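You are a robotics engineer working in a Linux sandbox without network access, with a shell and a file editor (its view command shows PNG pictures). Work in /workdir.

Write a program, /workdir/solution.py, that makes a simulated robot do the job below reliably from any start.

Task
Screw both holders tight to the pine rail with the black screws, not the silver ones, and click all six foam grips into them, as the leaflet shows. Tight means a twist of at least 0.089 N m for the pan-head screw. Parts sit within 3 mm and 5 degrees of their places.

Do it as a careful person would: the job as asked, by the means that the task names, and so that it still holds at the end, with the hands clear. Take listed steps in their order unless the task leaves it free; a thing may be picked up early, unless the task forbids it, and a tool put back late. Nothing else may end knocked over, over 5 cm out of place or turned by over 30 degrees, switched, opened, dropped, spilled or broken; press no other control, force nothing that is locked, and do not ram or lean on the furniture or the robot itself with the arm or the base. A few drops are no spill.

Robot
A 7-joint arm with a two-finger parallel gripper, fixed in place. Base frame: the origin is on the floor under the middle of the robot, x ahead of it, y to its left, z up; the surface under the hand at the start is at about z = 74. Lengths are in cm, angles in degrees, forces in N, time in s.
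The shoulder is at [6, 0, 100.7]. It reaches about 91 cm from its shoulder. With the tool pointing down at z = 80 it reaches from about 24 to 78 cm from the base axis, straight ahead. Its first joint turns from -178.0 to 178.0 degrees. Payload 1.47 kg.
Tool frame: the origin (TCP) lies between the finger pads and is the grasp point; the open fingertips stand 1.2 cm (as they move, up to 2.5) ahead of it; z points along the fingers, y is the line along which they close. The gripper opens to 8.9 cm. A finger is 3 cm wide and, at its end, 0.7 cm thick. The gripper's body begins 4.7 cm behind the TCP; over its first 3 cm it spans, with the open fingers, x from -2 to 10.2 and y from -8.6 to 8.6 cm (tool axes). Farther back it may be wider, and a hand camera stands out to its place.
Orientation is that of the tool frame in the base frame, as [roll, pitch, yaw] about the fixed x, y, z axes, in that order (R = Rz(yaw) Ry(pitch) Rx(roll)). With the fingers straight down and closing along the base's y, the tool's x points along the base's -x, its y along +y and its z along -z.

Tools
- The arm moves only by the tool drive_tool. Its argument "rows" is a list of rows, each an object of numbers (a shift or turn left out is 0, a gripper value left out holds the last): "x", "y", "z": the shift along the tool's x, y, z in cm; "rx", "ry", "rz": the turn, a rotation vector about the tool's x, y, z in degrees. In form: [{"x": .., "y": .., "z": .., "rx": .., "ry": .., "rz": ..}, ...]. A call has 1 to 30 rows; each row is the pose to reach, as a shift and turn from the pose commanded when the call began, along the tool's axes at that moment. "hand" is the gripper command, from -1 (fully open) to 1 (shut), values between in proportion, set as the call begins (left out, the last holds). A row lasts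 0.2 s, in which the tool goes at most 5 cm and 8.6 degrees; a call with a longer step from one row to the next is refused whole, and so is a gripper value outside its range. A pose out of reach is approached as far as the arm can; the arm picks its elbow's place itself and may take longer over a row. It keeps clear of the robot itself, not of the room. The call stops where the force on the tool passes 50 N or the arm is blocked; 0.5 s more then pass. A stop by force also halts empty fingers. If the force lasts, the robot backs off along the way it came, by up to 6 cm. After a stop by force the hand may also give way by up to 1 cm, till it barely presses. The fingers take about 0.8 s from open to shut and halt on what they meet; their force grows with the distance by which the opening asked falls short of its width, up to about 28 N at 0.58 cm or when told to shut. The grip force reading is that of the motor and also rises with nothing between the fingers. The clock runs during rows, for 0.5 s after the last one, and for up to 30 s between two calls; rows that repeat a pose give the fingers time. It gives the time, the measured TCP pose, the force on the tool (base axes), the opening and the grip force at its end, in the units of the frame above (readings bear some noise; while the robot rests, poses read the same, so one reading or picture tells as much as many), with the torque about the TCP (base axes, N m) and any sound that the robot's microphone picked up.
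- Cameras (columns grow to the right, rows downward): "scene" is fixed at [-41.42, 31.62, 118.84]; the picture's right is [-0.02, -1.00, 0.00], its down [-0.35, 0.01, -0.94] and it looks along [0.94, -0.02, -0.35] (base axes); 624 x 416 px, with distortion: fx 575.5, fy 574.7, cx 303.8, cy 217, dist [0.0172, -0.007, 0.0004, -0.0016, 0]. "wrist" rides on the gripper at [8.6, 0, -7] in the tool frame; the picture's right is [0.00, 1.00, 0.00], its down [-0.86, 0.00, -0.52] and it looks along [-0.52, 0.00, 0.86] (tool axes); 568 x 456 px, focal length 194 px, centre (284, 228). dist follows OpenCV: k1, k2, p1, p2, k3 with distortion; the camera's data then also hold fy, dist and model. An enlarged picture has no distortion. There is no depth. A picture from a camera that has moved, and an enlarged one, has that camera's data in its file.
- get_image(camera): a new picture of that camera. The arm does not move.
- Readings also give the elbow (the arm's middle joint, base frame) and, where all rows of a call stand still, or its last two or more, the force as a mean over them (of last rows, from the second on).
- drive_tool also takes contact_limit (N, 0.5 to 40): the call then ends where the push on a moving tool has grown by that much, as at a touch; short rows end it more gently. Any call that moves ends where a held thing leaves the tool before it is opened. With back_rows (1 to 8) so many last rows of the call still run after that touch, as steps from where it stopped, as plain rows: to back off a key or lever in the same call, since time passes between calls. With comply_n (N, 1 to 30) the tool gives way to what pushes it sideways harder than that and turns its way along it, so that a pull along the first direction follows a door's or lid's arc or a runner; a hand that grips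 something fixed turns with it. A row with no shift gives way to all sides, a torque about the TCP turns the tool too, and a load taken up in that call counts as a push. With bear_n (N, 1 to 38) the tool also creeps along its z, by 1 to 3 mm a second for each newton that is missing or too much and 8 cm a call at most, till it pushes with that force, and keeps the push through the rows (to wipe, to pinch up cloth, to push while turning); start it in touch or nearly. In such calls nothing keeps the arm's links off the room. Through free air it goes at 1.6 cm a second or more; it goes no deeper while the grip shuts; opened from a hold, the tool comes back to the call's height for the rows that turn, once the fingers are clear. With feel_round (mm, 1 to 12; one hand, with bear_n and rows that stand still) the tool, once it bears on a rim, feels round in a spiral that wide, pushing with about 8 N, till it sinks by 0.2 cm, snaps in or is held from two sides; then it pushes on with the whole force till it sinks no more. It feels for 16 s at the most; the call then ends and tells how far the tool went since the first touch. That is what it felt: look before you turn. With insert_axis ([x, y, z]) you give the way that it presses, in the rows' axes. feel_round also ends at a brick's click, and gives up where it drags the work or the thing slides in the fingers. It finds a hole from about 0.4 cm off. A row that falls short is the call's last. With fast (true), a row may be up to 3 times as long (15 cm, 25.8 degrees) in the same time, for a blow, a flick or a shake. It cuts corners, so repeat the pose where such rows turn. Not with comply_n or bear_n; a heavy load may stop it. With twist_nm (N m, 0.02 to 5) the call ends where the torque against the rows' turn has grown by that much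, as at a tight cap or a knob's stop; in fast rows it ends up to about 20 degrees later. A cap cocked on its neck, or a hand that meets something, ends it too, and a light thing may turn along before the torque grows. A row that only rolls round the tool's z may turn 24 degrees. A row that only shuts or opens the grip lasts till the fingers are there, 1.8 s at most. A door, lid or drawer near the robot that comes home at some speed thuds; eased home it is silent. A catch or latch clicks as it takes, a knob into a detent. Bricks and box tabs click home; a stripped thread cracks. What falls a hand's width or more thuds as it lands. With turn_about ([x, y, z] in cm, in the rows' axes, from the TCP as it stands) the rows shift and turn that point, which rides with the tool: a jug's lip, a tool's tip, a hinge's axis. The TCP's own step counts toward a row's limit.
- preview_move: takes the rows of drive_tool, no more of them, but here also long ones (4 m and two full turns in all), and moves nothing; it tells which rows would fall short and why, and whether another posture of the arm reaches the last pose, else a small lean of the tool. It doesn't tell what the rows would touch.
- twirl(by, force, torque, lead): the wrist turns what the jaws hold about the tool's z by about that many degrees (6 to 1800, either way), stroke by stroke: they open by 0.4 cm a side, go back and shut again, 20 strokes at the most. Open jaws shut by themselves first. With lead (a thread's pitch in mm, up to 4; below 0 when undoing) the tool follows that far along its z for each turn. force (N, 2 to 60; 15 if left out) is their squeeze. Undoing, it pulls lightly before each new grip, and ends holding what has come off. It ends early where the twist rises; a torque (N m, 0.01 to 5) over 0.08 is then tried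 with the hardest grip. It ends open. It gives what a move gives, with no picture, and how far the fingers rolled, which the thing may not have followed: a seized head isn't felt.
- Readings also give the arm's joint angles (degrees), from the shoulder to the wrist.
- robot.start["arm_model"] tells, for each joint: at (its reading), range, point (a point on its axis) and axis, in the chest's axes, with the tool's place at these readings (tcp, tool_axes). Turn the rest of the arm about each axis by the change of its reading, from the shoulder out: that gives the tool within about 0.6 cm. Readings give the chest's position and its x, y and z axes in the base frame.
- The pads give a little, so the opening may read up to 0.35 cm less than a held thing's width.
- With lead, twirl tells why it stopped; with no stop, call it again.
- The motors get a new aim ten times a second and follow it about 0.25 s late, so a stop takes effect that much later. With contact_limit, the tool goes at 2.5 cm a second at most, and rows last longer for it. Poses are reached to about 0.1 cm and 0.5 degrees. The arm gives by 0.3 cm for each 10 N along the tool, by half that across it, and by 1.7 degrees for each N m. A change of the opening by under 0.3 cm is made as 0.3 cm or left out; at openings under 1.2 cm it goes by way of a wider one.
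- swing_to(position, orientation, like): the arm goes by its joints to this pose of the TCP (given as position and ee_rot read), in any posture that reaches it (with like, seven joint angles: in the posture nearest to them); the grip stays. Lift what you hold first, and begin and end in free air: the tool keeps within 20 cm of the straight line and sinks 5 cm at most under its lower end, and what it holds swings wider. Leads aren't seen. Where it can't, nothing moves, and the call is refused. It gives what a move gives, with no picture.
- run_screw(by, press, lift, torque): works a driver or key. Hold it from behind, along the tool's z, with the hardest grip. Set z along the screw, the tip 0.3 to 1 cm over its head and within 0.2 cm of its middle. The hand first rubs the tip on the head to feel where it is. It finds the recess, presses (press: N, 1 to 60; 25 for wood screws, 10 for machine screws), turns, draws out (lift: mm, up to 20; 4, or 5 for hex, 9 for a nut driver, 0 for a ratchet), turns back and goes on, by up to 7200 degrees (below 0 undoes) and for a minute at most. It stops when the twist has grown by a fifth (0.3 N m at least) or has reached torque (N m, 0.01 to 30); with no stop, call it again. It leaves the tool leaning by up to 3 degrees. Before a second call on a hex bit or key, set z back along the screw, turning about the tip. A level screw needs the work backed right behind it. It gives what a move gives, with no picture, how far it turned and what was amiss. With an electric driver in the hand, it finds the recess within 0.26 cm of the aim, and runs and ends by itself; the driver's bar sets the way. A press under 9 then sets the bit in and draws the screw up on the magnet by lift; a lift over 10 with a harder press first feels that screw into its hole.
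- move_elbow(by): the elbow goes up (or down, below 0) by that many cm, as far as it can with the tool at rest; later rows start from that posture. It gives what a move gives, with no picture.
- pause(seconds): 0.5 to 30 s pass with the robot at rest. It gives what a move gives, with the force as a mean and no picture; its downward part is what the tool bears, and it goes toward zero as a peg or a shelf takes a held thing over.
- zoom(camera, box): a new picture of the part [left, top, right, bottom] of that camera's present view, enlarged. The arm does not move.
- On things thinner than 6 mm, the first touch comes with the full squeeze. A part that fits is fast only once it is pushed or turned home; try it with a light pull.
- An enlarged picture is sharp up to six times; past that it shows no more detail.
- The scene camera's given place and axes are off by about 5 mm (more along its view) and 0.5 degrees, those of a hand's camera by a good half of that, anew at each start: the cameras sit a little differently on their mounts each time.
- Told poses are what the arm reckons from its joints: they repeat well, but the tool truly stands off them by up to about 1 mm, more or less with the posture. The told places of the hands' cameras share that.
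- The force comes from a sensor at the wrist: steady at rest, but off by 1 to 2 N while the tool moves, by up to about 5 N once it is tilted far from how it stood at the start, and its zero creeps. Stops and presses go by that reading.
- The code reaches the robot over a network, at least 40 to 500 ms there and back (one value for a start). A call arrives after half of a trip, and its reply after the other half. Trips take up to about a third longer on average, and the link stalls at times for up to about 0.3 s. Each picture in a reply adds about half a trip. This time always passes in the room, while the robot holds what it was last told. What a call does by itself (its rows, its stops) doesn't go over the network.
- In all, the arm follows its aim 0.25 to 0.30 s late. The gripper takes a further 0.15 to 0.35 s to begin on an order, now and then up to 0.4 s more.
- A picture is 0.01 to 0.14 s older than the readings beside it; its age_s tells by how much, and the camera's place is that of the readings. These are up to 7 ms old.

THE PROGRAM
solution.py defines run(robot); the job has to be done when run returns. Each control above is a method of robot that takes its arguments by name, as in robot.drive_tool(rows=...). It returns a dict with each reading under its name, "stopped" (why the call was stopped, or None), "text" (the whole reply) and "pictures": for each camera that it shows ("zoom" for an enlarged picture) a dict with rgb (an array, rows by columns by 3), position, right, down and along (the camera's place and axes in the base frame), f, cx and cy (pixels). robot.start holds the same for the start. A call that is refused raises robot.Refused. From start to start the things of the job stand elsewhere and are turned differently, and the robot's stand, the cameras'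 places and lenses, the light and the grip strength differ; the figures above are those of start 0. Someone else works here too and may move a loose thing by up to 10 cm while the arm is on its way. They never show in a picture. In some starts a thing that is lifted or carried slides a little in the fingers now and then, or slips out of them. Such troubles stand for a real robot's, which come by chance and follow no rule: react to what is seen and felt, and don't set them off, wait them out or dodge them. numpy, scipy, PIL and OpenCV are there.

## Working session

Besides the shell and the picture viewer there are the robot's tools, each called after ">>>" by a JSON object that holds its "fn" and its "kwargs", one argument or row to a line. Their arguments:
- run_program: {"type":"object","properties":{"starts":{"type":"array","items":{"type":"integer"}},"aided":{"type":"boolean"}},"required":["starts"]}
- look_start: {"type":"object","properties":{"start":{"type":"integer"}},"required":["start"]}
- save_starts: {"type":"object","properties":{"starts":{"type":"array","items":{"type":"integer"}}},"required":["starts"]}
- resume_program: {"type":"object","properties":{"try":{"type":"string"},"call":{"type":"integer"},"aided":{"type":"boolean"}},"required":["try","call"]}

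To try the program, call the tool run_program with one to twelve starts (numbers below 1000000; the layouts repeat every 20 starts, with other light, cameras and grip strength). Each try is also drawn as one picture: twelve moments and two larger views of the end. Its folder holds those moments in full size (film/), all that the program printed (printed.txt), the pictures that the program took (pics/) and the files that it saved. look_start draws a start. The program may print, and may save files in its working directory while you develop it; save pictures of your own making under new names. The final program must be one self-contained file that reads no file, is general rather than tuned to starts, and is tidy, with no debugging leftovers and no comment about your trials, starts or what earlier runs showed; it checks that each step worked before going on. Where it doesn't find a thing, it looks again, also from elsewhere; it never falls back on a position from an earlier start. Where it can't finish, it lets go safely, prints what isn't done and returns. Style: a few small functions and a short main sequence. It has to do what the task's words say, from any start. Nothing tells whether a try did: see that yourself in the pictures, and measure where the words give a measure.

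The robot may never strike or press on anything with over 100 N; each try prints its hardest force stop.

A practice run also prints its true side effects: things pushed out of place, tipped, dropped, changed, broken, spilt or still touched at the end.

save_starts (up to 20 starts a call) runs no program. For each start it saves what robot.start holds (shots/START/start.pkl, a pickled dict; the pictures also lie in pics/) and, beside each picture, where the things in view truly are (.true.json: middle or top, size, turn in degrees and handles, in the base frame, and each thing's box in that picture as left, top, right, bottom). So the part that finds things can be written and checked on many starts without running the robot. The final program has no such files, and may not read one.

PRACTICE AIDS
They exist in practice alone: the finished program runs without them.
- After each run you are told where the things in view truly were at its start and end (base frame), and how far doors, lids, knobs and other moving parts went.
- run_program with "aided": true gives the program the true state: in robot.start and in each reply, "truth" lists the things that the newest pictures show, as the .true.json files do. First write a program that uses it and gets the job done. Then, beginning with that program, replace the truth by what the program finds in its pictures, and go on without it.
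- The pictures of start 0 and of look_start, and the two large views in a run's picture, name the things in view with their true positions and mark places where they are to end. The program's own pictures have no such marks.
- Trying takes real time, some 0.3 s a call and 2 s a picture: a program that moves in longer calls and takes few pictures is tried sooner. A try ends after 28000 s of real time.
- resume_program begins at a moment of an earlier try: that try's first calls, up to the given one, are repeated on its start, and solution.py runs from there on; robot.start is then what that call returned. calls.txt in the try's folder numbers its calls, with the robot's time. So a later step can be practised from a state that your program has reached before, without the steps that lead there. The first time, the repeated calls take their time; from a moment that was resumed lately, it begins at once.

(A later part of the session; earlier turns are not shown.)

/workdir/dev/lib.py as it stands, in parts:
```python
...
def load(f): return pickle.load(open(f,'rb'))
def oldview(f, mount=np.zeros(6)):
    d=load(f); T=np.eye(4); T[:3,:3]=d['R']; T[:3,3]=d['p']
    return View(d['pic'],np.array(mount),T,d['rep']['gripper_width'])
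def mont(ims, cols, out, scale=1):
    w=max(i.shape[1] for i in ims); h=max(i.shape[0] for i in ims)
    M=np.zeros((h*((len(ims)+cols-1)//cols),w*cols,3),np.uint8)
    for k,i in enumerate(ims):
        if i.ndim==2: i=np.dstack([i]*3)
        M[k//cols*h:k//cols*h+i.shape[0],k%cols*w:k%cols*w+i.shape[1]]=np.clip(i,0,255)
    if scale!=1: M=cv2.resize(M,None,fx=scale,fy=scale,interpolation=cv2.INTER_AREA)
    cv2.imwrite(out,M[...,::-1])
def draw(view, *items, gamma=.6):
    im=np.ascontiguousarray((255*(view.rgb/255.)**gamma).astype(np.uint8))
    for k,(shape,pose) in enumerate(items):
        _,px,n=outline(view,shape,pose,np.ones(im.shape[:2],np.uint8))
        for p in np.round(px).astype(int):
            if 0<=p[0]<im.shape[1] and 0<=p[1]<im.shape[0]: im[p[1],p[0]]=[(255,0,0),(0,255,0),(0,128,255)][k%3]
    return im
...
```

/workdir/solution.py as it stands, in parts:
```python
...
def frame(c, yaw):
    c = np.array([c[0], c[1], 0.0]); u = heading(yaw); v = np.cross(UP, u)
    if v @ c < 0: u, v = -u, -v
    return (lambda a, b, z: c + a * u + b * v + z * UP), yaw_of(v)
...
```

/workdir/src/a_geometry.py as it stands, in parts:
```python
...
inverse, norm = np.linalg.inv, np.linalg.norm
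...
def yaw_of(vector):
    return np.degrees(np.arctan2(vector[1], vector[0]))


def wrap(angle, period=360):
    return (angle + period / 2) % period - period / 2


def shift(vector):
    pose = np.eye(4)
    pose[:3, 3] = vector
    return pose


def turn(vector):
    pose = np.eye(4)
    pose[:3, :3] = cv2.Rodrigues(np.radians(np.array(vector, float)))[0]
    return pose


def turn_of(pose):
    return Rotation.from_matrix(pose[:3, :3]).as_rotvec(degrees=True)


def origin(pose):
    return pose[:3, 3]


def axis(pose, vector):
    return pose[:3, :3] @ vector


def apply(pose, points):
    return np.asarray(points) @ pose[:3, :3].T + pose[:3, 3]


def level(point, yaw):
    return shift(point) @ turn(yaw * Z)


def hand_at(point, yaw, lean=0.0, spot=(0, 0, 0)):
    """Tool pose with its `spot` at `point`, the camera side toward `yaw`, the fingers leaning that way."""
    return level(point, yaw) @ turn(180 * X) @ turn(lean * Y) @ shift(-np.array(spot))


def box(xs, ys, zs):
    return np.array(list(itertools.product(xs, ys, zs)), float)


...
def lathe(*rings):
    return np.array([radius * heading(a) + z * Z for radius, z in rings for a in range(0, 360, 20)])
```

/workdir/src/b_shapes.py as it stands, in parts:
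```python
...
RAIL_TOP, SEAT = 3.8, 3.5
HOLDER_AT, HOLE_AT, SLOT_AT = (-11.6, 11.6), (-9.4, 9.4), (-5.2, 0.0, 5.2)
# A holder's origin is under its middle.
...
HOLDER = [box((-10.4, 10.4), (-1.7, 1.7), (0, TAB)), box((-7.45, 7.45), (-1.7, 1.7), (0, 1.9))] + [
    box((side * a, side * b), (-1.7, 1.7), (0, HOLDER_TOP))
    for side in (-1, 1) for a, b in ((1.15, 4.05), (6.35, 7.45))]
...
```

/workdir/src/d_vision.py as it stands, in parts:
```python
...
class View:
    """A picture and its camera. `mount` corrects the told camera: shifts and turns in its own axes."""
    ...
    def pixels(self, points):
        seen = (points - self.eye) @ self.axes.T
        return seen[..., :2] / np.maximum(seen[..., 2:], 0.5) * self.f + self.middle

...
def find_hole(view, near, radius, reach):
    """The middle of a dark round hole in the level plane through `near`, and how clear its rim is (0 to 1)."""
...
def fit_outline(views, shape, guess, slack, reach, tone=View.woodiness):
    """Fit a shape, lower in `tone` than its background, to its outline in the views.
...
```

View /workdir/tmp/a.png

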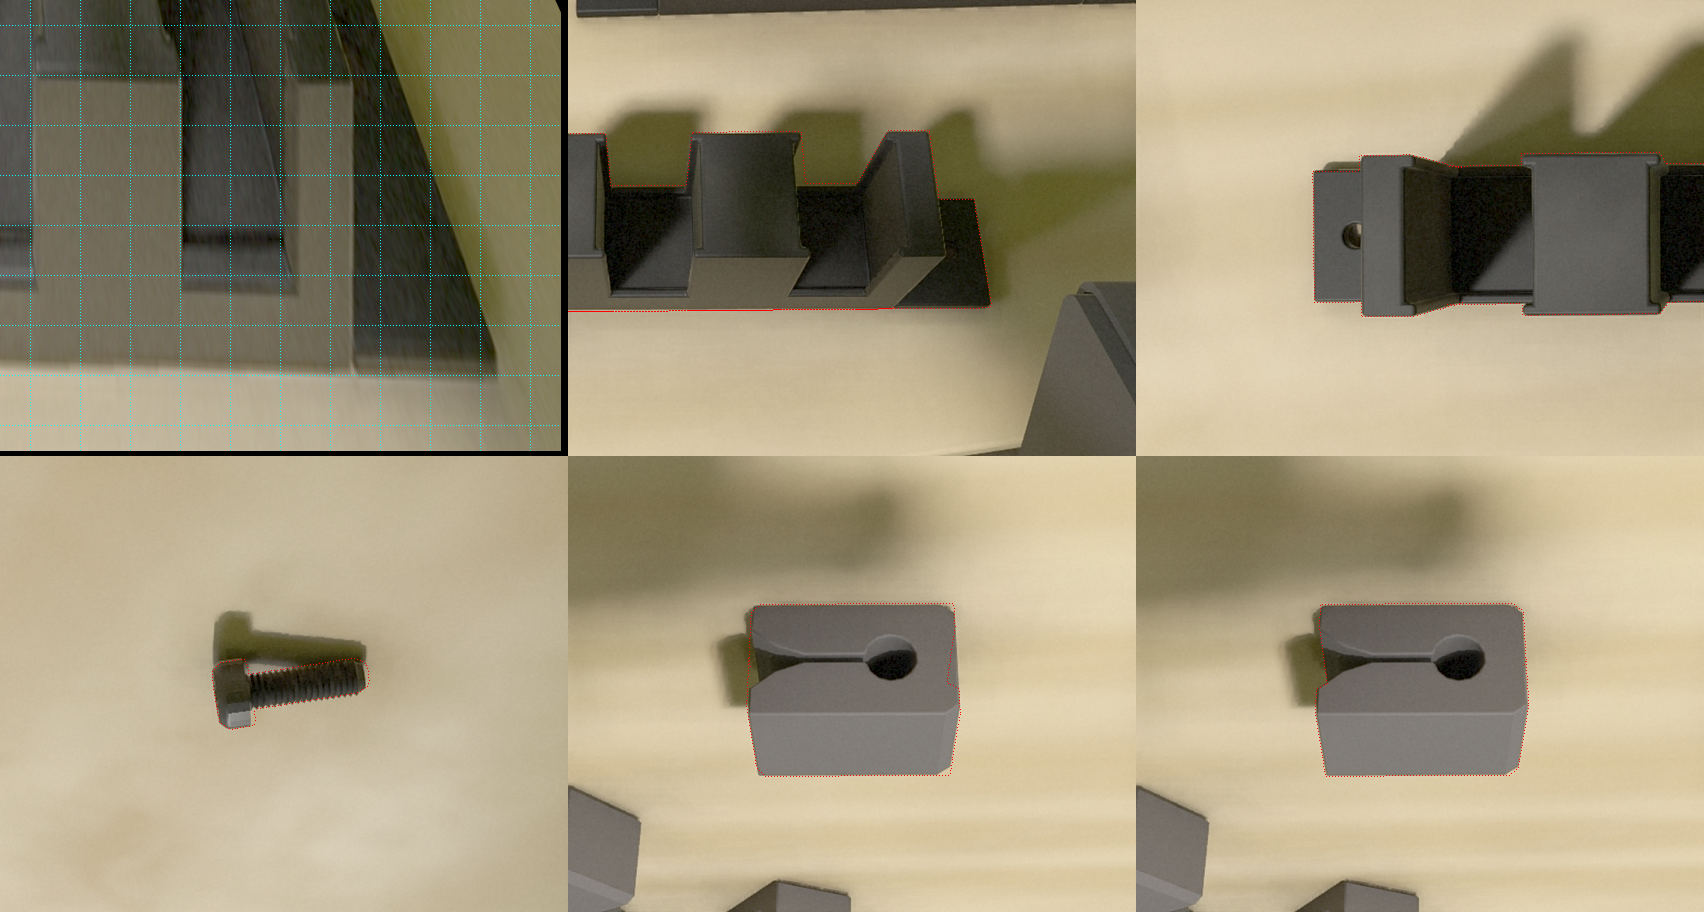

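```bash
cd /workdir && cat > src/c_arm.py <<'EOF'
# ---------------------------------------------------------------- the arm


class Trouble(Exception):
    """A step did not work."""


class Chain:
    """The arm's kinematics."""

    def __init__(self, start):
        model, chest = start['arm_model'], np.array(start['chest position'])
        self.zero, self.limits = np.array(model['at']), np.array(model['range']).T + [[6], [-6]]
        self.points, self.axes = chest + model['point'], np.array([a / norm(a) for a in model['axis']])
        self.tool = shift(chest + model['tcp']) @ turn(turn_of(np.array(model['tool_axes']).T))

    def forward(self, joints):
        """The tool's pose, and a point and the direction of each joint's axis."""
        pose, points, axes = np.eye(4), [], []
        for point, direction, angle in zip(self.points, self.axes, joints - self.zero):
            points.append(apply(pose, point))
            axes.append(axis(pose, direction))
            pose = pose @ shift(point) @ turn(direction * angle) @ shift(-point)
        return pose @ self.tool, np.array(points), np.array(axes)

    def solve(self, goal, joints):
        """Joint angles near the given ones that reach the goal, or None."""
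        for _ in range(30):
            pose, points, axes = self.forward(joints)
            miss = np.r_[origin(goal) - origin(pose), 25 * np.radians(turn_of(goal @ inverse(pose)))]
            if norm(miss) < 0.05:
                return joints
            slopes = np.vstack([np.cross(axes, origin(pose) - points).T, 25 * axes.T])
            step = np.degrees(slopes.T @ np.linalg.solve(slopes @ slopes.T + np.eye(6), miss))
            joints = np.clip(joints + step * min(1, 25 / np.abs(step).max()), *self.limits)
        return None

    def posture(self, goal):
        """An elbow-up posture that reaches the goal, or None."""
        bearing = yaw_of(apply(goal, -24.7 * Z) - self.points[0])
        roll = wrap(bearing - yaw_of(np.cross(Z, axis(goal, Y))))
        return self.solve(goal, np.clip([bearing, 10, 0, 90, 0, 70, roll], *self.limits))


class Arm:
    """The robot's controls, in terms of poses in the base frame."""

    def __init__(self, robot):
        self.robot, self.chain, self.mount = robot, Chain(robot.start), np.zeros(6)
        self.note(robot.start)
        self.camera = View(robot.start['pictures']['wrist'], self.mount, self.pose, self.width)

    def note(self, reply):
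        self.pose = shift(reply['position'])
        self.pose[:3, :3] = Rotation.from_euler('xyz', reply['ee_rot'], degrees=True).as_matrix()
        self.width, self.joints = reply['gripper_width'], np.array(reply['joint angles'])
        self.force, self.torque = np.array(reply.get('mean force', reply['force'])), np.array(reply['wrist_torque'])
        self.told = reply['text']
        return reply['stopped']

    def follow(self, poses, **options):
        """One call through these poses. Returns why it was stopped, or None."""
        moves = [inverse(self.pose) @ pose for pose in poses]
        rows = [dict(zip(('x', 'y', 'z', 'rx', 'ry', 'rz'), np.r_[origin(m), turn_of(m)].tolist())) for m in moves]
        return self.note(self.robot.drive_tool(rows=rows, **options))

    def move(self, goal, step=4.0, rest=0, **options):
        """Go straight to the goal, `step` cm a row. Returns why it was stopped, or None."""
        poses = between(self.pose, goal, step) + [goal] * rest
        while len(poses) > 30:
            stopped = self.follow(poses[:30], **options)
            if stopped or gap(self.pose, poses[29]) > 1:
                return stopped or 'out of reach'
            poses = between(self.pose, goal, step) + [goal] * rest
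        return self.follow(poses, **options)

    def swing(self, goal, joints):
        angles = Rotation.from_matrix(goal[:3, :3]).as_euler('xyz', degrees=True)
        self.note(self.robot.swing_to(position=origin(goal).tolist(), orientation=angles.tolist(), like=joints.tolist()))

    def grip(self, width):
        self.follow([self.pose] * 5, hand=float(np.clip(1 - 2 * width / 8.87, -1, 1)))
        return self.width

    def look(self, point=None, radius=None):
        """A wrist picture: the whole view, or enlarged to show `radius` cm round a point."""
        if point is None:
            picture = self.robot.get_image(camera='wrist')['pictures']['wrist']
        else:
            seen = apply(self.camera.tool @ inverse(self.pose), point)
            size = np.array(self.camera.rgb.shape[1::-1])
            half = size / 2 * np.clip(2.3 * radius * self.camera.f / norm(seen - self.camera.eye) / size[1], 1 / 6, 1)
            middle = np.clip(self.camera.pixels(seen), half, size - half)
            corners = np.r_[middle - half, middle + half].round().astype(int).tolist()
            picture = self.robot.zoom(camera='wrist', box=corners)['pictures']['zoom']
        return View(picture, self.mount, self.pose, self.width)


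EOF
python - <<'EOF'
s=open('/workdir/src/a_geometry.py').read()
s=s.replace('''def box(xs''','''def gap(one, other):
    return norm(origin(one) - origin(other))


def between(start, goal, step):
    """Poses on the straight way to the goal, at most `step` cm and 8 degrees apart."""
    way, spin = origin(goal) - origin(start), turn_of(inverse(start) @ goal)
    count = int(max(norm(way) / step, norm(spin) / 8)) + 1
    return [shift(way * k / count) @ start @ turn(spin * k / count) for k in range(1, count + 1)]


def box(xs''')
open('/workdir/src/a_geometry.py','w').write(s)
EOF
cat > dev/dbg.py <<'EOF'

import pickle
np.set_printoptions(precision=2, suppress=True, linewidth=170)
_note = Arm.note
def _n(s, reply):
    s.rep = reply
    return _note(s, reply)
Arm.note = _n
def brief(s, tag=''):
    r = s.rep
    extra = [l for l in r['text'].split('\n') if not l.startswith(('time_s','position','ee_rot','force:','wrist_t','gripper_w','finger_f','joint','elbow','chest','mean f'))]
    print(tag, r['time_s'], origin(s.pose), 'F', s.force, 'T', r['wrist_torque'], 'w', r['gripper_width'], r['finger_force'], 'q', np.round(r['joint angles']).astype(int), [e[:300] if not e.startswith('stopped') else e[:70] for e in extra] or '')
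Arm.brief = brief
def keep(name, view):
    pickle.dump(dict(picture=view.picture, tool=view.tool, width=view.width, eye=view.eye, axes=view.axes), open(name + '.pkl', 'wb'))
    return view
def truth(a, name=None):
    t = a.robot.get_image(camera='wrist').get('truth', [])
    return [x for x in t if name is None or name in x['name']]
def scene_zoom(a, point, k=6):
    v = View(a.robot.get_image(camera='scene')['pictures']['scene'], np.zeros(6), a.pose, a.width)
    size = np.array([624, 416]); h = size / k / 2
    m = np.clip(v.pixels(np.array(point)), h, size - h)
    a.robot.zoom(camera='scene', box=np.r_[m - h, m + h].round().astype(int).tolist())
M1=np.array([-0.098, 0.058, 0.422, 0.371, -0.016, 0.299])
EOF
cat >> dev/lib.py <<'EOF'
def view(f):
    d=load(f); v=View(d['picture'],np.zeros(6),d['tool'],d['width']); v.eye=d['eye']; v.axes=d['axes']; return v
EOF
cat > tmp/e1.py <<'EOF'
RAIL = level([52.514, 35.104, 74], -44.98)
def up(pose, dz): return shift(dz * Z) @ pose
def hop(a, goal, z=100):
    a.move(up(a.pose, max(0, z - a.pose[2, 3])))
    top = up(goal, max(0, z - goal[2, 3]))
    a.swing(top, a.chain.posture(top)); a.move(up(goal, 1)); a.move(goal)
def run(robot):
    a = Arm(robot); a.mount = M1
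    for (x, y, yaw), u in [((39.4, 31.9, 129 - 180), 11.6), ((26.26, 31.79, -52.5 + 180), -11.6)]:
        H = level([x, y, 74], yaw)
        G = hand_at([2.6, 0, 3.6], 0, 0, (0, 0, 2.5))
        a.grip(5.5)
        hop(a, up(H @ G, 5)); a.move(H @ G, 1); a.grip(0); a.brief('grip')
        G = inverse(H) @ a.pose
        a.move(up(a.pose, 12), 2); a.brief('up')
        v = keep(f'held{u}', a.look(apply(a.pose, [3, 0, 1]), 7))
        T, q = fit_outline([v], HOLDER, a.pose @ inverse(G), np.array([.5, .1, .3, .5, 3, 1]), .4)
        print('in hand', origin(inverse(a.pose @ inverse(G)) @ T), turn_of(inverse(a.pose @ inverse(G)) @ T), q)
        print(truth(a, 'holder'))
        G = inverse(T) @ a.pose
        P = RAIL @ level([u, 0, SEAT], 0 if u > 0 else 180) @ G
        hop(a, up(P, 1)); a.brief('over'); print(origin(P))
        keep(f'over{u}', a.look(apply(a.pose, [3, 0, 1]), 7))
        a.move(up(P, -.2), .08, contact_limit=3); a.brief('down')
        a.grip(5); a.move(up(a.pose, 8)); print(truth(a, 'holder'))
    for u in (-21, -2.2, 2.2, 21):
        p = apply(RAIL, [u, 0, 3.8])
        hop(a, hand_at(p + 19 * Z, 45, 25, (8.6, 0, -7)), 90)
        keep(f'hole{u}', a.look(p, 1))
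EOF
cat src/*.py dev/dbg.py tmp/e1.py > solution.py
```

```text
(no output)
```

>>> {"fn": "run_program", "kwargs": {
  "starts": [1],
  "aided": true
}}

```text
start 1: the program ran to its end; ended at 82 s after 58 calls; force stops 0; side effects: none; picture: runs/012_start1/film.png
truly, at the start (base frame, cm): three-slot holder middle [26.2, 31.8, 77.0], turned -53.0 degrees; three-slot holder middle [39.4, 31.9, 77.0], turned 129.0 degrees; foam grip middle [11.0, 62.4, 75.3], turned 130.0 degrees; foam grip middle [31.0, 66.1, 75.3], turned 146.0 degrees; foam grip middle [51.7, 49.0, 75.3], turned 110.0 degrees; foam grip middle [37.4, 60.7, 75.3], turned -138.0 degrees; foam grip middle [25.5, 71.4, 75.3], turned -171.0 degrees; foam grip middle [23.8, 61.9, 75.3], turned 165.0 degrees; pan-head screw middle [54.4, 7.6, 74.4], turned -102.0 degrees; boxed screw middle [14.3, 46.5, 74.7], turned 85.0 degrees; boxed screw middle [11.4, 49.1, 74.7], turned -102.0 degrees; boxed screw middle [16.2, 48.4, 74.7], turned -147.0 degrees; screw carton middle [13.6, 48.6, 74.8], turned -41.0 degrees; boxed screw middle [13.1, 50.8, 74.7], turned -88.0 degrees
truly, at the end (base frame, cm): three-slot holder middle [44.3, 43.4, 80.7], turned -45.0 degrees; three-slot holder middle [60.8, 26.9, 80.7], turned 135.0 degrees; foam grip middle [11.0, 62.4, 75.3], turned 130.0 degrees; foam grip middle [31.0, 66.1, 75.3], turned 146.0 degrees; foam grip middle [51.7, 49.0, 75.3], turned 110.0 degrees; foam grip middle [37.4, 60.7, 75.3], turned -138.0 degrees; foam grip middle [25.5, 71.4, 75.3], turned -171.0 degrees; foam grip middle [23.8, 61.9, 75.3], turned 165.0 degrees; pan-head screw middle [54.4, 7.6, 74.4], turned -102.0 degrees; pan-head screw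 middle [56.3, 1.8, 74.3], turned -150.0 degrees; pan-head screw middle [58.7, 15.5, 74.3], turned -96.0 degrees; way bar (green end pushed in: it drives in; red: o middle [82.6, 22.1, 84.8], slid to 0.5 (shut -0.5, open 0.5); screw block middle [65.6, 0.8, 75.1], turned -45.0 degrees; electric cross screwdriver middle [82.7, 22.5, 89.9], turned -12.0 degrees; electric cross screwdriver shaft middle [82.7, 22.6, 79.5], turned to 0.0 degrees (shut 0.0, open 360.0); tool block middle [82.7, 22.6, 77.5], turned -12.0 degrees
truly, parts that move: way bar (green end pushed in: it drives in; red: o slides from -5 (shut) to 5 (open) mm: 5 at the start, 5 to 5 on the way, 5 at the end; electric cross screwdriver shaft turns from 0 (shut) to 360 (open) degrees: 0 at the start, 0 to 0 on the way, 0 at the end
grip 14.7 [41.05 29.88 80.1 ] F [ 0.11 -0.03  0.22] T [-0.02, 0.0, 0.0] w 3.44 28.1 q [ 38  14   2 130  -1  36  92] 
up 16.9 [41.01 29.82 92.14] F [ 0.5  0.1 -0.4] T [-0.03, 0.05, 0.0] w 3.44 27.6 q [ 37   1   3 124   0  55  91] 
in hand [-0.05  0.02 -0.1 ] [-0.   -0.21  0.07] 0.8803418803418803
[{'name': 'three-slot holder', 'centre': [26.2, 31.8, 77.0], 'size': [20.8, 3.4, 6.0], 'yaw': -53.0, 'tilt': 0, 'foot_top_z': [74.0, 80.0]}, {'name': 'three-slot holder', 'centre': [39.4, 31.9, 89.0], 'size': [20.8, 3.4, 6.0], 'yaw': 129.0, 'tilt': 0, 'foot_top_z': [86.0, 92.0]}]
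over 23.3 [62.58 24.99 84.65] F [ 0.4  0.  -0.5] T [0.01, 0.05, 0.0] w 3.44 27.4 q [25 36 -2 87  2 57 68] 
[62.61 25.   83.69]
down 27.3 [62.58 25.03 83.9 ] F [-0.1 -0.1  0.5] T [-0.04, -0.08, 0.01] w 3.44 27.6 q [26 36 -2 88  2 56 68] ['stopped in row 14: the force on the tool changed by as much as was ask']
[{'name': 'three-slot holder', 'centre': [26.2, 31.8, 77.0], 'size': [20.8, 3.4, 6.0], 'yaw': -53.0, 'tilt': 0, 'foot_top_z': [74.0, 80.0]}, {'name': 'three-slot holder', 'centre': [60.8, 26.9, 80.7], 'size': [20.8, 3.4, 6.0], 'yaw': 135.0, 'tilt': 1, 'foot_top_z': [77.5, 83.8]}]
grip 45.1 [24.65 33.89 80.09] F [-0.05 -0.12  0.49] T [-0.08, -0.03, -0.02] w 3.44 27.6 q [ 57   2   4 146   0  32 -66] 
up 47.2 [24.59 33.77 92.13] F [ 0.1  0.7 -0.7] T [-0.08, 0.01, 0.0] w 3.44 28.1 q [ 60 -13   1 138   0  54 -67] 
in hand [-0.02  0.   -0.04] [-0.07 -0.17 -0.24] 0.9148936170212766
[{'name': 'three-slot holder', 'centre': [26.2, 31.7, 89.0], 'size': [20.8, 3.4, 6.0], 'yaw': -53.0, 'tilt': 0, 'foot_top_z': [86.0, 92.1]}, {'name': 'three-slot holder', 'centre': [60.8, 26.9, 80.7], 'size': [20.8, 3.4, 6.0], 'yaw': 135.0, 'tilt': 1, 'foot_top_z': [77.5, 83.8]}]
over 53.5 [42.41 45.24 84.66] F [ 0.   0.  -0.4] T [0.01, 0.01, 0.0] w 3.44 27.9 q [ 51  29   0  98   0  53 -84] 
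[42.41 45.2  83.63]
down 57.3 [42.43 45.25 83.83] F [0.2 0.2 0.1] T [0.03, 0.08, 0.0] w 3.44 28.0 q [ 51  29   0  99   0  52 -84] ['stopped in row 14: the force on the tool changed by as much as was ask']
[{'name': 'three-slot holder', 'centre': [44.3, 43.4, 80.7], 'size': [20.8, 3.4, 6.0], 'yaw': -45.0, 'tilt': 1, 'foot_top_z': [77.5, 83.8]}, {'name': 'three-slot holder', 'centre': [60.8, 26.9, 80.7], 'size': [20.8, 3.4, 6.0], 'yaw': 135.0, 'tilt': 1, 'foot_top_z': [77.5, 83.8]}]
```

```bash
cd /workdir && cat > dev/show.py <<'EOF'
import sys,glob,cv2,numpy as np
d,cols,scale=sys.argv[1],int(sys.argv[2]),float(sys.argv[3])
fs=sorted(glob.glob('/workdir/runs/'+d+'*/pics/*.png'))
if len(sys.argv)>4: fs=eval('np.array(fs)[np.r_['+sys.argv[4]+']]')
ims=[]
for f in fs:
    i=cv2.imread(f); i=(255*(i/255.)**.6).astype(np.uint8); cv2.putText(i,f.split('/')[-1][:-4],(3,18),0,.6,(255,255,0),2); ims.append(i)
w=max(i.shape[1] for i in ims); h=max(i.shape[0] for i in ims)
M=np.zeros((h*((len(ims)+cols-1)//cols),w*cols,3),np.uint8)
for k,i in enumerate(ims): M[k//cols*h:k//cols*h+i.shape[0],k%cols*w:k%cols*w+i.shape[1]]=i
cv2.imwrite('/workdir/tmp/a.png',cv2.resize(M,None,fx=scale,fy=scale,interpolation=cv2.INTER_AREA)); print(len(fs))
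EOF
ls runs/012_start1/pics | grep png | tr '\n' ' '; python dev/show.py 012 4 .6
```

```text
000_scene.png 000_wrist.png 011_zoom.png 012_wrist.png 018_zoom.png 023_wrist.png 035_zoom.png 036_wrist.png 042_zoom.png 047_wrist.png 053_zoom.png 059_zoom.png 065_zoom.png 071_zoom.png 14
```

View /workdir/tmp/a.png

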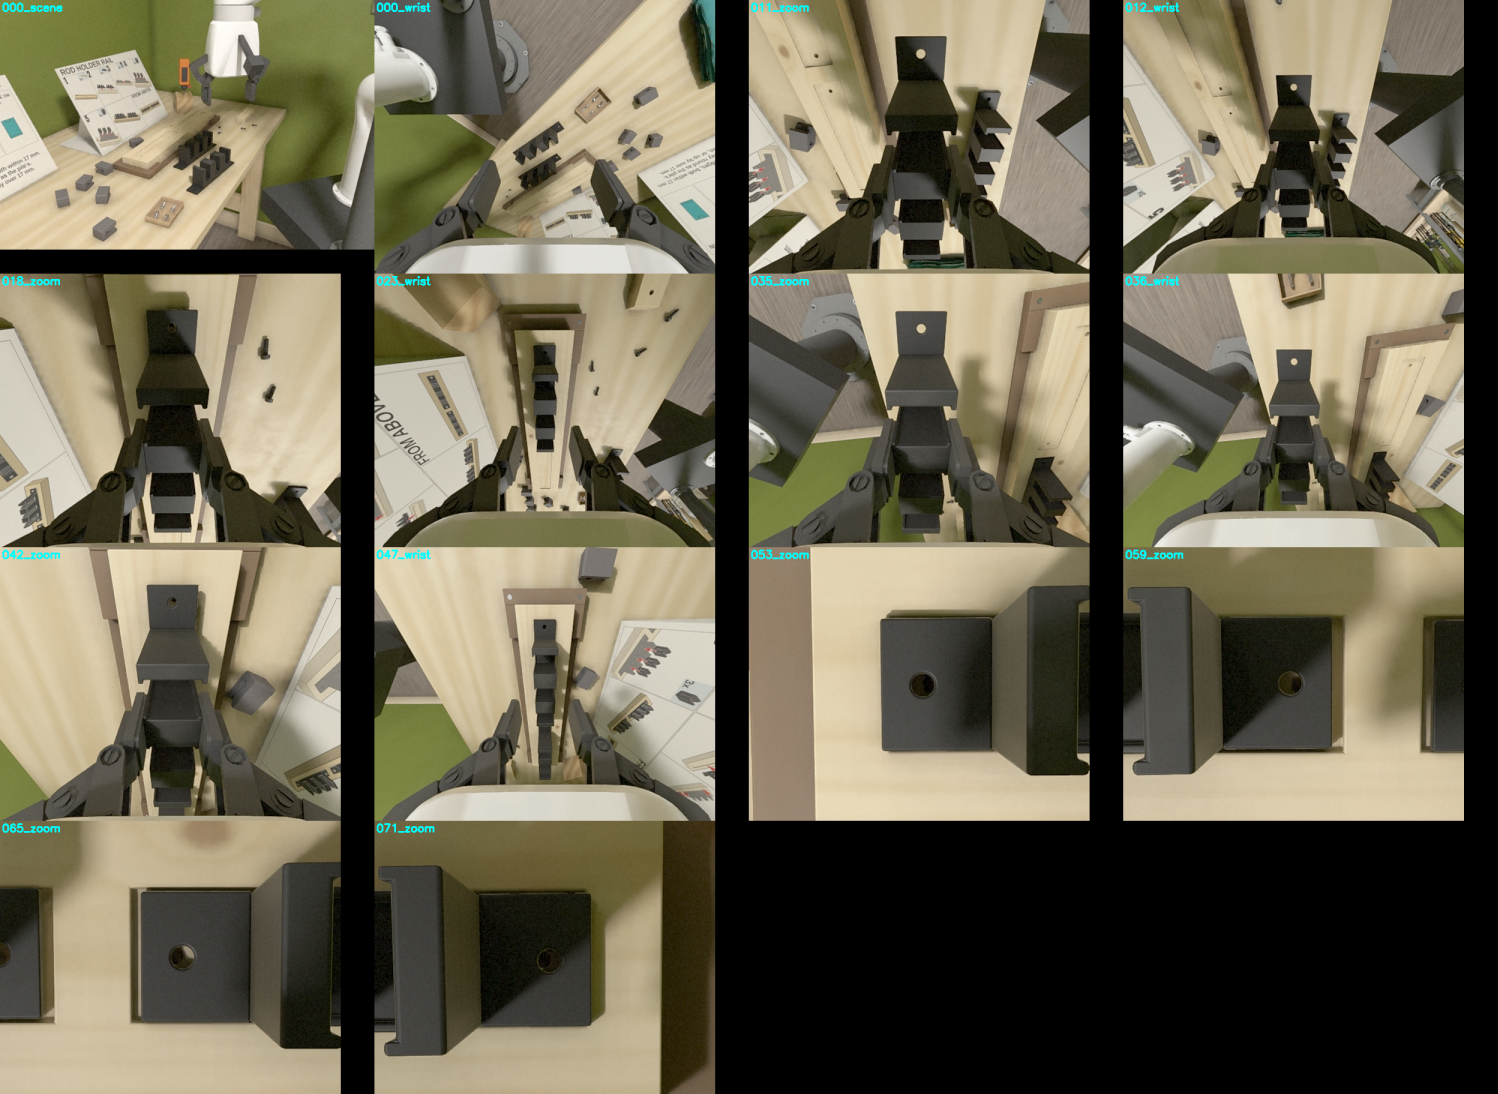

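```bash
cd /workdir && cat > tmp/cal2.py <<'EOF'
exec(open('dev/lib.py').read())
np.set_printoptions(precision=3)
for s in range(0,20):
    tr=[t for t in load(f'surv/{s}/truth.pkl').values() if t['name']=='rack top rail'][0]
    R=level([*tr['centre'][:2],74],tr['yaw'])
    if axis(R,Y)@origin(R)<0: R=R@turn(180*Z)
    obs=[]
    for n,us in [('cal0',(-2.1,2.1)),('cal1',(-2.1,2.1)),('cal2',(-2.1,2.1)),('cal3',(-2.1,2.1)),('calL',(-20.9,)),('calR',(20.9,))]:
        v=oldview(f'surv/{s}/{n}.pkl')
        for u in us:
            h,q=find_hole(v,apply(R,[u,0,SEAT]),.275,1.2)
            obs.append((v,u,v.pixels(h),q))
    def res(x):
        P=R@level(x[6:9],x[9]); o=[]
        for v,u,px,q in obs:
            w=View(v.picture,x[:6],v.tool,0); p=apply(P,[np.sign(u)*(x[10] if abs(u)<5 else x[11]),0,SEAT])
            o.append((w.pixels(p)-px)/w.f*norm(p-w.eye)*10)
        return np.r_[np.ravel(o),x[:6]*.1]
    r=least_squares(res,np.r_[np.zeros(10),2.1,20.9]); print(s,r.x,round(np.abs(r.fun[:-6]).max(),2),round(min(o[3] for o in obs),2))
EOF
python tmp/cal2.py
```

```text
0 [-0.035  0.235  0.279 -0.206 -0.226  0.302 -0.074  0.027  0.032 -0.259  2.204 20.846] 0.28 0.83
1 [-0.063  0.031  0.299  0.243 -0.091  0.329  0.021  0.021  0.042 -0.034  2.206 20.811] 0.04 0.88
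2 [-0.163  0.203  0.106 -0.374  0.172 -0.758 -0.017  0.018 -0.04   0.853  2.205 20.805] 0.16 0.88
3 [ 0.012  0.08   0.318  0.234 -0.11   0.01  -0.033 -0.082  0.004  0.035  2.194 20.732] 0.21 0.88
4 [-0.116  0.362  0.153 -0.115 -0.184  0.108 -0.137 -0.009 -0.02  -0.122  2.199 20.779] 0.25 0.83
5 [-0.425  0.214  0.138 -0.271 -0.172 -0.325  0.041 -0.035 -0.037  0.029  2.193 20.751] 0.15 0.89
6 [-0.118 -0.022 -0.321  0.155 -0.1   -0.616  0.038  0.123 -0.018  0.231  2.201 20.813] 0.18 0.89
7 [ 0.138 -0.014 -0.27   0.367 -0.085  0.135  0.003 -0.017  0.023  0.072  2.2   20.795] 0.14 0.93
8 [-0.026 -0.142 -0.61   0.025  0.227 -0.091 -0.061  0.005 -0.055  0.376  2.194 20.763] 0.18 0.88
9 [-0.009  0.168 -0.35   0.116 -0.153  0.652 -0.028 -0.057  0.004 -0.539  2.198 20.786] 0.24 0.91
10 [ 0.105  0.124 -0.293  0.066  0.167 -0.152 -0.034  0.018 -0.016  0.234  2.212 20.871] 0.05 0.83
11 [-0.314  0.077  0.359 -0.135 -0.4    0.344 -0.012  0.06  -0.007 -0.376  2.187 20.723] 0.23 0.87
12 [ 0.179  0.058  0.086 -0.003 -0.184  0.151  0.044 -0.022 -0.001 -0.204  2.194 20.737] 0.21 0.91
13 [-0.213  0.009 -0.756  0.058  0.064 -0.53   0.009  0.071 -0.161  0.386  2.206 20.849] 0.09 0.85
14 [-0.287 -0.231 -0.323  0.057 -0.001 -0.254 -0.047 -0.019 -0.028  0.039  2.208 20.847] 0.09 0.92
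15 [-0.102 -0.162 -0.332  0.261 -0.174  0.381 -0.043 -0.042  0.003 -0.272  2.2   20.779] 0.07 0.89
16 [ 0.025 -0.303 -0.021  0.07   0.324 -0.187 -0.129 -0.049 -0.049  0.497  2.207 20.834] 0.07 0.89
17 [-0.061 -0.053 -0.016  0.226 -0.292 -0.101 -0.038 -0.006  0.007 -0.098  2.208 20.845] 0.12 0.83
18 [-0.144  0.371  0.288  0.079 -0.004 -0.227  0.005  0.065  0.002  0.152  2.204 20.808] 0.16 0.89
19 [ 0.164  0.012 -0.003 -0.027 -0.119 -0.16  -0.032 -0.018 -0.001  0.334  2.205 20.828] 0.08 0.82
```

```bash
cd /workdir && sed -i 's/(-11.6, 11.6), (-9.4, 9.4)/(-11.5, 11.5), (-9.3, 9.3)/' src/b_shapes.py && sed -i 's/11\.6/11.5/g; s/(-21, -2.2, 2.2, 21)/(-20.8, -2.2, 2.2, 20.8)/' tmp/e1.py && cat > tmp/t.py <<'EOF'
exec(open('dev/lib.py').read())
D='runs/012_start1/'
ims=[]
for u in (11.6,-11.6):
    v=view(D+f'held{u}.pkl'); G=hand_at([2.6,0,3.6],0,0,(0,0,2.5))
    T,q=fit_outline([v],HOLDER,v.tool@inverse(G),np.array([.5,.1,.3,.5,3,1]),.4)
    d=G@inverse(v.tool)@T; print(origin(d),turn_of(d))
    im=draw(v,(HOLDER,T),([lathe((.275,.3))+[9.3,0,0]],T)); ims.append(cv2.resize(im[40:300,200:380],None,fx=3,fy=3,interpolation=cv2.INTER_NEAREST))
mont(ims,2,'tmp/a.png')
EOF
python tmp/t.py
```

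```text
[-0.05  0.01 -0.08] [-0.   -0.19 -0.03]
[-0.07 -0.   -0.03] [-0.14 -0.17 -0.24]
```

View /workdir/tmp/a.png

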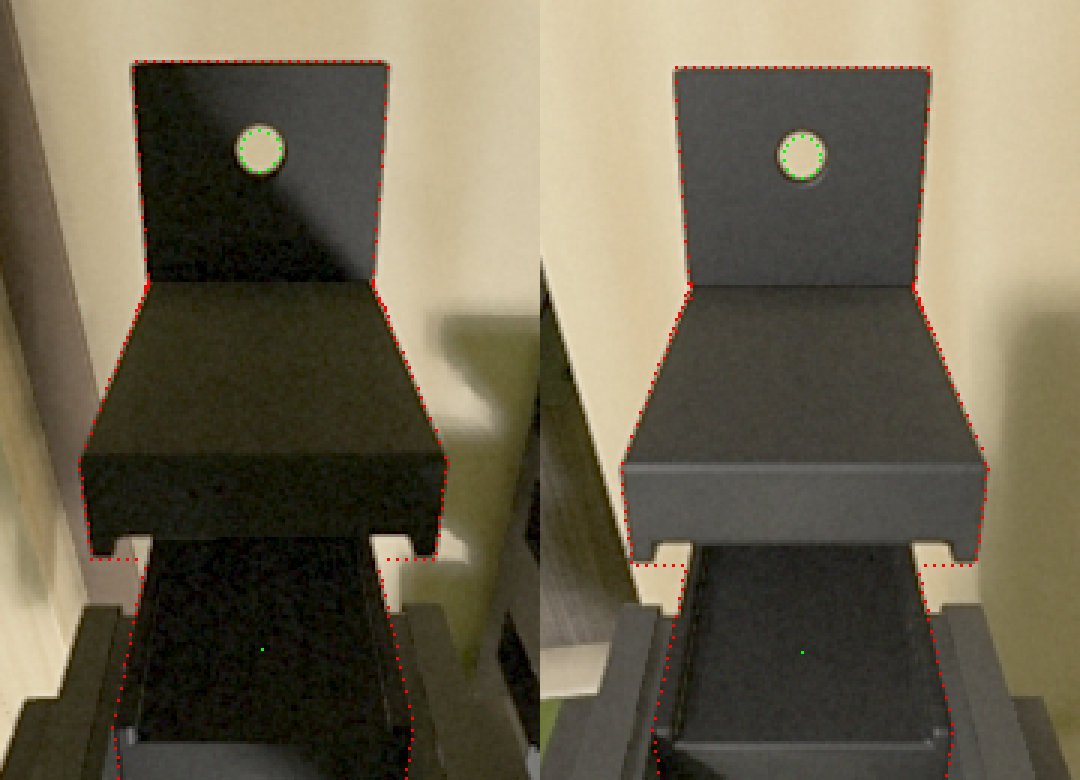

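```bash
cd /workdir && sed -i 's/^M1=.*/M1=np.array([-0.063,0.031,0.299,0.243,-0.091,0.329])/' dev/dbg.py && sed -i 's/RAIL = level.*/RAIL = level([52.521, 35.121, 74.03], -45.03)/' tmp/e1.py && sed -i '/print(truth(a, .holder.))$/{s/; print(truth(a, .holder.))//;s/^ *print(truth.*//}' tmp/e1.py && cat src/*.py dev/dbg.py tmp/e1.py > solution.py; cat > tmp/t.py <<'EOF'
exec(open('dev/lib.py').read())
st=load('shots/1/start.pkl'); c=Chain(st)
RAIL = level([52.521, 35.121, 74.03], -45.03)
print(c.limits)
for u,dy in ((-20.8,-27),(-2.2,27),(2.2,-27),(20.8,27),(-20.8,-90),(20.8,90)):
    G=hand_at(apply(RAIL,[u,0,5.3]),45+dy,81,(-1.15,0,2.1))
    print(u,dy)
    seen=[]
    b=yaw_of(apply(G,-24.7*Z)-c.points[0])
    for seed in ([b,10,0,90,0,70,0],[b,20,0,40,0,-60,0],[b,20,0,40,180,60,170],[b+60,60,-70,60,0,-50,0],[b-60,60,70,60,0,-50,0]):
        q=c.solve(G,np.array(seed,float))
        if q is not None:
            p=c.forward(q)[1]; print('  ',q.round(),p[3],p[5])
EOF
python tmp/t.py
```

```text
[[-169. -110. -169.    3. -169.  -89. -169.]
 [ 169.  112.  169.  175.  169.  172.  169.]]
-20.8 -27
   [  74.   36.    4.  124. -117.   73.  161.] [ 11.68  20.82 121.22] [14.68 39.69 91.75]
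   [ 82.  63.   1. 105.  66. -77. -11.] [  9.95  28.25 109.25] [11.26 42.77 77.31]
   [  1. 104.  71. 130. 169. 115. 100.] [33.89  5.43 91.81] [15.34 34.66 85.92]
   [117.  73. -36. 108.  88. -47.  -1.] [ -4.37  27.56 105.11] [11.66 41.52 77.16]
-2.2 27
   [  29.   33.   -8.  130.  127.   74. -164.] [ 24.27   9.19 122.35] [41.18 13.44 91.87]
   [ 16.  60.  -1. 115. -57. -79.   4.] [ 32.91   7.88 110.73] [42.99 10.39 77.18]
   [-22.  71.  37. 120. -71. -49. -17.] [ 34.14  -8.09 106.12] [40.35 11.29 77.5 ]
2.2 -27
   [ 88.  70. -39. 131.  38. -65.  37.] [ 10.52  28.73 107.1 ] [29.6 20.8 78.7]
   [ 49.  58.  -1. 126.  30. -84.   2.] [ 24.18  20.79 111.84] [28.05 24.79 77.17]
   [ 88.  70. -39. 131.  38. -65.  38.] [ 10.33  28.79 106.93] [29.63 20.74 78.72]
20.8 27
   [  -9.   48.    8.  101.   94.   70. -149.] [ 31.18  -3.32 116.24] [55.7  -2.4  91.11]
   [ -5.  81.  -4.  58. -84. -78.  42.] [35.62 -2.9  99.89] [63.59 -6.98 79.05]
   [ -20.   85.   28.   56. -115.  -62.   46.] [34.58 -8.04 98.56] [64.   -7.04 79.41]
-20.8 -90
20.8 90
```

>>> {"fn": "run_program", "kwargs": {
  "starts": [1],
  "aided": true
}}

```text
start 1: the program ran to its end; ended at 85 s after 54 calls; force stops 0; side effects: none; picture: runs/013_start1/film.png
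truly, at the start (base frame, cm): three-slot holder middle [26.2, 31.8, 77.0], turned -53.0 degrees; three-slot holder middle [39.4, 31.9, 77.0], turned 129.0 degrees; foam grip middle [11.0, 62.4, 75.3], turned 130.0 degrees; foam grip middle [31.0, 66.1, 75.3], turned 146.0 degrees; foam grip middle [51.7, 49.0, 75.3], turned 110.0 degrees; foam grip middle [37.4, 60.7, 75.3], turned -138.0 degrees; foam grip middle [25.5, 71.4, 75.3], turned -171.0 degrees; foam grip middle [23.8, 61.9, 75.3], turned 165.0 degrees; pan-head screw middle [54.4, 7.6, 74.4], turned -102.0 degrees; boxed screw middle [14.3, 46.5, 74.7], turned 85.0 degrees; boxed screw middle [11.4, 49.1, 74.7], turned -102.0 degrees; boxed screw middle [16.2, 48.4, 74.7], turned -147.0 degrees; screw carton middle [13.6, 48.6, 74.8], turned -41.0 degrees; boxed screw middle [13.1, 50.8, 74.7], turned -88.0 degrees
truly, at the end (base frame, cm): three-slot holder middle [44.4, 43.2, 80.5], turned -45.0 degrees; three-slot holder middle [60.7, 27.0, 80.5], turned 135.0 degrees; foam grip middle [11.0, 62.4, 75.3], turned 130.0 degrees; foam grip middle [31.0, 66.1, 75.3], turned 146.0 degrees; foam grip middle [51.7, 49.0, 75.3], turned 110.0 degrees; foam grip middle [37.4, 60.7, 75.3], turned -138.0 degrees; foam grip middle [25.5, 71.4, 75.3], turned -171.0 degrees; foam grip middle [23.8, 61.9, 75.3], turned 165.0 degrees; pan-head screw middle [54.4, 7.6, 74.4], turned -102.0 degrees; pan-head screw middle [56.3, 1.8, 74.3], turned -150.0 degrees; pan-head screw middle [58.7, 15.5, 74.3], turned -96.0 degrees; way bar (green end pushed in: it drives in; red: o middle [82.6, 22.1, 84.8], slid to 0.5 (shut -0.5, open 0.5); screw block middle [65.6, 0.8, 75.1], turned -45.0 degrees; electric cross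 screwdriver middle [82.7, 22.5, 89.9], turned -12.0 degrees; electric cross screwdriver shaft middle [82.7, 22.6, 79.5], turned to 0.0 degrees (shut 0.0, open 360.0); tool block middle [82.7, 22.6, 77.5], turned -12.0 degrees
truly, parts that move: way bar (green end pushed in: it drives in; red: o slides from -5 (shut) to 5 (open) mm: 5 at the start, 5 to 5 on the way, 5 at the end; electric cross screwdriver shaft turns from 0 (shut) to 360 (open) degrees: 0 at the start, 0 to 0 on the way, 0 at the end
grip 14.7 [41.05 29.88 80.1 ] F [ 0.11 -0.03  0.22] T [-0.02, 0.0, 0.0] w 3.44 28.1 q [ 38  14   2 130  -1  36  92] 
up 16.9 [41.01 29.82 92.14] F [ 0.5  0.1 -0.4] T [-0.03, 0.05, 0.0] w 3.44 27.6 q [ 37   1   3 124   0  55  91] 
in hand [ 0.03  0.   -0.17] [ 0.07 -0.89  0.01] 0.9184549356223176
over 25.2 [62.58 25.09 84.64] F [ 0.3  0.4 -0.4] T [-0.06, 0.02, 0.0] w 3.44 27.4 q [25 36 -2 87  2 57 67] 
[62.55 25.1  83.76]
down 29.1 [62.54 25.09 83.71] F [-0.2  0.3  1.5] T [-0.14, -0.08, -0.02] w 3.44 27.5 q [25 37 -2 87  2 57 68] 
grip 46.6 [24.68 33.88 80.16] F [-0.01  0.26  0.37] T [-0.37, -0.11, -0.09] w 3.44 27.7 q [ 57   2   4 146   0  32 -66] 
up 48.7 [24.72 33.82 92.15] F [ 0.1  0.  -0.6] T [0.02, 0.02, 0.01] w 3.44 28.2 q [ 57 -13   4 138   1  55 -67] 
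in hand [ 0.05 -0.03  0.03] [-0.02  0.01 -0.32] 0.9067796610169492
over 56.2 [42.59 45.05 84.51] F [ 0.4  0.2 -0.2] T [-0.02, 0.07, 0.0] w 3.44 27.3 q [ 48  28   4  99  -2  52 -83] 
[42.56 45.05 83.66]
down 60.0 [42.57 45.03 83.67] F [0.4 1.6 1.9] T [-0.1, -0.06, -0.1] w 3.44 28.1 q [ 48  29   4 100  -2  51 -83]
```

```bash
cd /workdir && tail -3 runs/013_start1/calls.txt && cat > tmp/t.py <<'EOF'
exec(open('dev/lib.py').read())
st=load('shots/1/start.pkl'); c=Chain(st)
RAIL = level([52.521, 35.121, 74.03], -45.03)
print(apply(inverse(RAIL),c.points[0]))
for u in (-20,-8,4,16):
  for dy in (-90,-60,-30,0,30,60,90):
    G=hand_at(apply(RAIL,[u,-14,.45]),45+dy,62,(-1.15,0,2.1))
    q=c.posture(G)
    if q is not None:
        p=c.forward(q)[1]; print(u,dy,q.round(),p[3].round(),p[5].round())
EOF
python tmp/t.py
python - <<'EOF'
import pickle
st=pickle.load(open('/workdir/shots/1/start.pkl','rb'))
print(st.keys()); print(st['arm_model'])
EOF
```

```text
52 84.2 s drive_tool
53 85.1 s drive_tool
54 85.3 s zoom
[ -8.03 -57.72  26.68]
-20 -90 [ 89.  47.  -7.  98. -40.  84. 150.] [  7.  25. 117.] [12. 51. 94.]
-20 -60 [ 94.  34.  -8. 123. -65.  66. 153.] [  5.  21. 122.] [ 8. 41. 94.]
-20 -30 [  85.   23.   -2.  142. -104.   57.  164.] [  8.  16. 126.] [10. 32. 95.]
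-20 0 [   1.   35.   59.  157. -157.   67.  147.] [ 25.   5. 123.] [17. 22. 94.]
-20 30 [ 163.  -77. -127.  159.  -11.  -61.  -75.] [ 35.  -4. 104.] [15. 18. 86.]
-20 60 [  36.   23.    2.  143.  104.   57. -164.] [ 19.  10. 126.] [32. 20. 95.]
-20 90 [  26.   33.    8.  124.   65.   65. -154.] [ 24.  10. 122.] [40. 23. 94.]
-8 -90 [ 78.  38.  -7. 115. -51.  74. 152.] [ 11.  21. 121.] [20. 42. 94.]
-8 -60 [ 77.  26.  -5. 136. -83.  60. 160.] [ 11.  17. 125.] [17. 33. 94.]
-8 60 [  13.   26.    5.  136.   83.   60. -160.] [ 23.   4. 125.] [40. 11. 94.]
-8 90 [  12.   38.    7.  115.   51.   74. -152.] [ 27.   5. 121.] [49. 14. 94.]
4 -90 [ 63.  33.  -8. 124. -65.  65. 154.] [ 16.  18. 122.] [29. 34. 94.]
4 -60 [  54.   23.   -2.  143. -105.   57.  164.] [ 16.  13. 126.] [26. 25. 95.]
4 -30 [-74. -76. 127. 159.  11. -62.  73.] [  2.  29. 105.] [24.  9. 86.]
4 0 [  77.   27.  -51.  156.  155.   63. -156.] [ 14.  15. 125.] [29. 11. 94.]
4 30 [   5.   23.    2.  142.  103.   57. -164.] [ 22.   2. 126.] [38.  4. 95.]
4 60 [  -4.   34.    8.  123.   65.   66. -153.] [ 27.  -1. 122.] [47.  2. 94.]
4 90 [   1.   47.    7.   98.   40.   84. -150.] [ 31.   1. 117.] [57.  6. 94.]
16 -90 [ 48.  33. -10. 125. -80.  58. 153.] [ 20.  15. 123.] [37. 26. 94.]
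16 -60 [  31.   24.    0.  141. -126.   52.  166.] [ 20.   9. 125.] [34. 17. 95.]
16 -30 [ 11.  48.   6. 148.   2. -78.  -4.] [ 31.   6. 116.] [28.  8. 81.]
16 0 [   4.   23.   -2.  142.  130.   52. -166.] [ 22.   1. 126.] [39.  1. 95.]
16 30 [ -16.   32.   10.  126.   83.   57. -154.] [ 25.  -4. 123.] [46. -4. 94.]
16 60 [ -16.   45.   10.  103.   51.   74. -146.] [ 30.  -6. 118.] [55. -7. 94.]
16 90 [  -7.   62.    7.   69.   32.   99. -146.] [ 34.  -3. 110.] [65. -3. 94.]
dict_keys(['stopped', 'text', 'time_s', 'position', 'ee_rot', 'force', 'wrist_torque', 'gripper_width', 'finger_force', 'joint angles', 'elbow', 'chest position', 'chest axes', 'pictures', 'arm_model'])
{'at': [79.52, -24.31, -0.07, 132.26, 0.0, 72.07, -100.48], 'range': [[-175.0, 175.0], [-116.0, 118.0], [-175.0, 175.0], [-3.0, 181.0], [-175.0, 175.0], [-95.0, 178.0], [-175.0, 175.0]], 'point': [[6.0, 0.0, 0.0], [6.0, 0.0, 0.0], [3.81, -11.86, 26.7], [4.68, -7.16, 28.86], [11.08, 27.22, 25.68], [11.08, 27.22, 25.68], [12.46, 34.69, 15.98]], 'axis': [[0.0, 0.0, 1.0], [-0.9833, 0.1819, 0.0], [-0.0749, -0.4048, 0.9113], [-0.9831, 0.1829, 0.0005], [0.1739, 0.9353, -0.3082], [-0.9831, 0.1829, 0.0004], [-0.0005, -0.0003, -1.0]], 'slides': [False, False, False, False, False, False, False], 'tcp': [12.46, 34.69, 1.0], 'tool_axes': [[-1.0, 0.001, 0.0005], [0.001, 1.0, -0.0003], [-0.0005, -0.0003, -1.0]]}
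```

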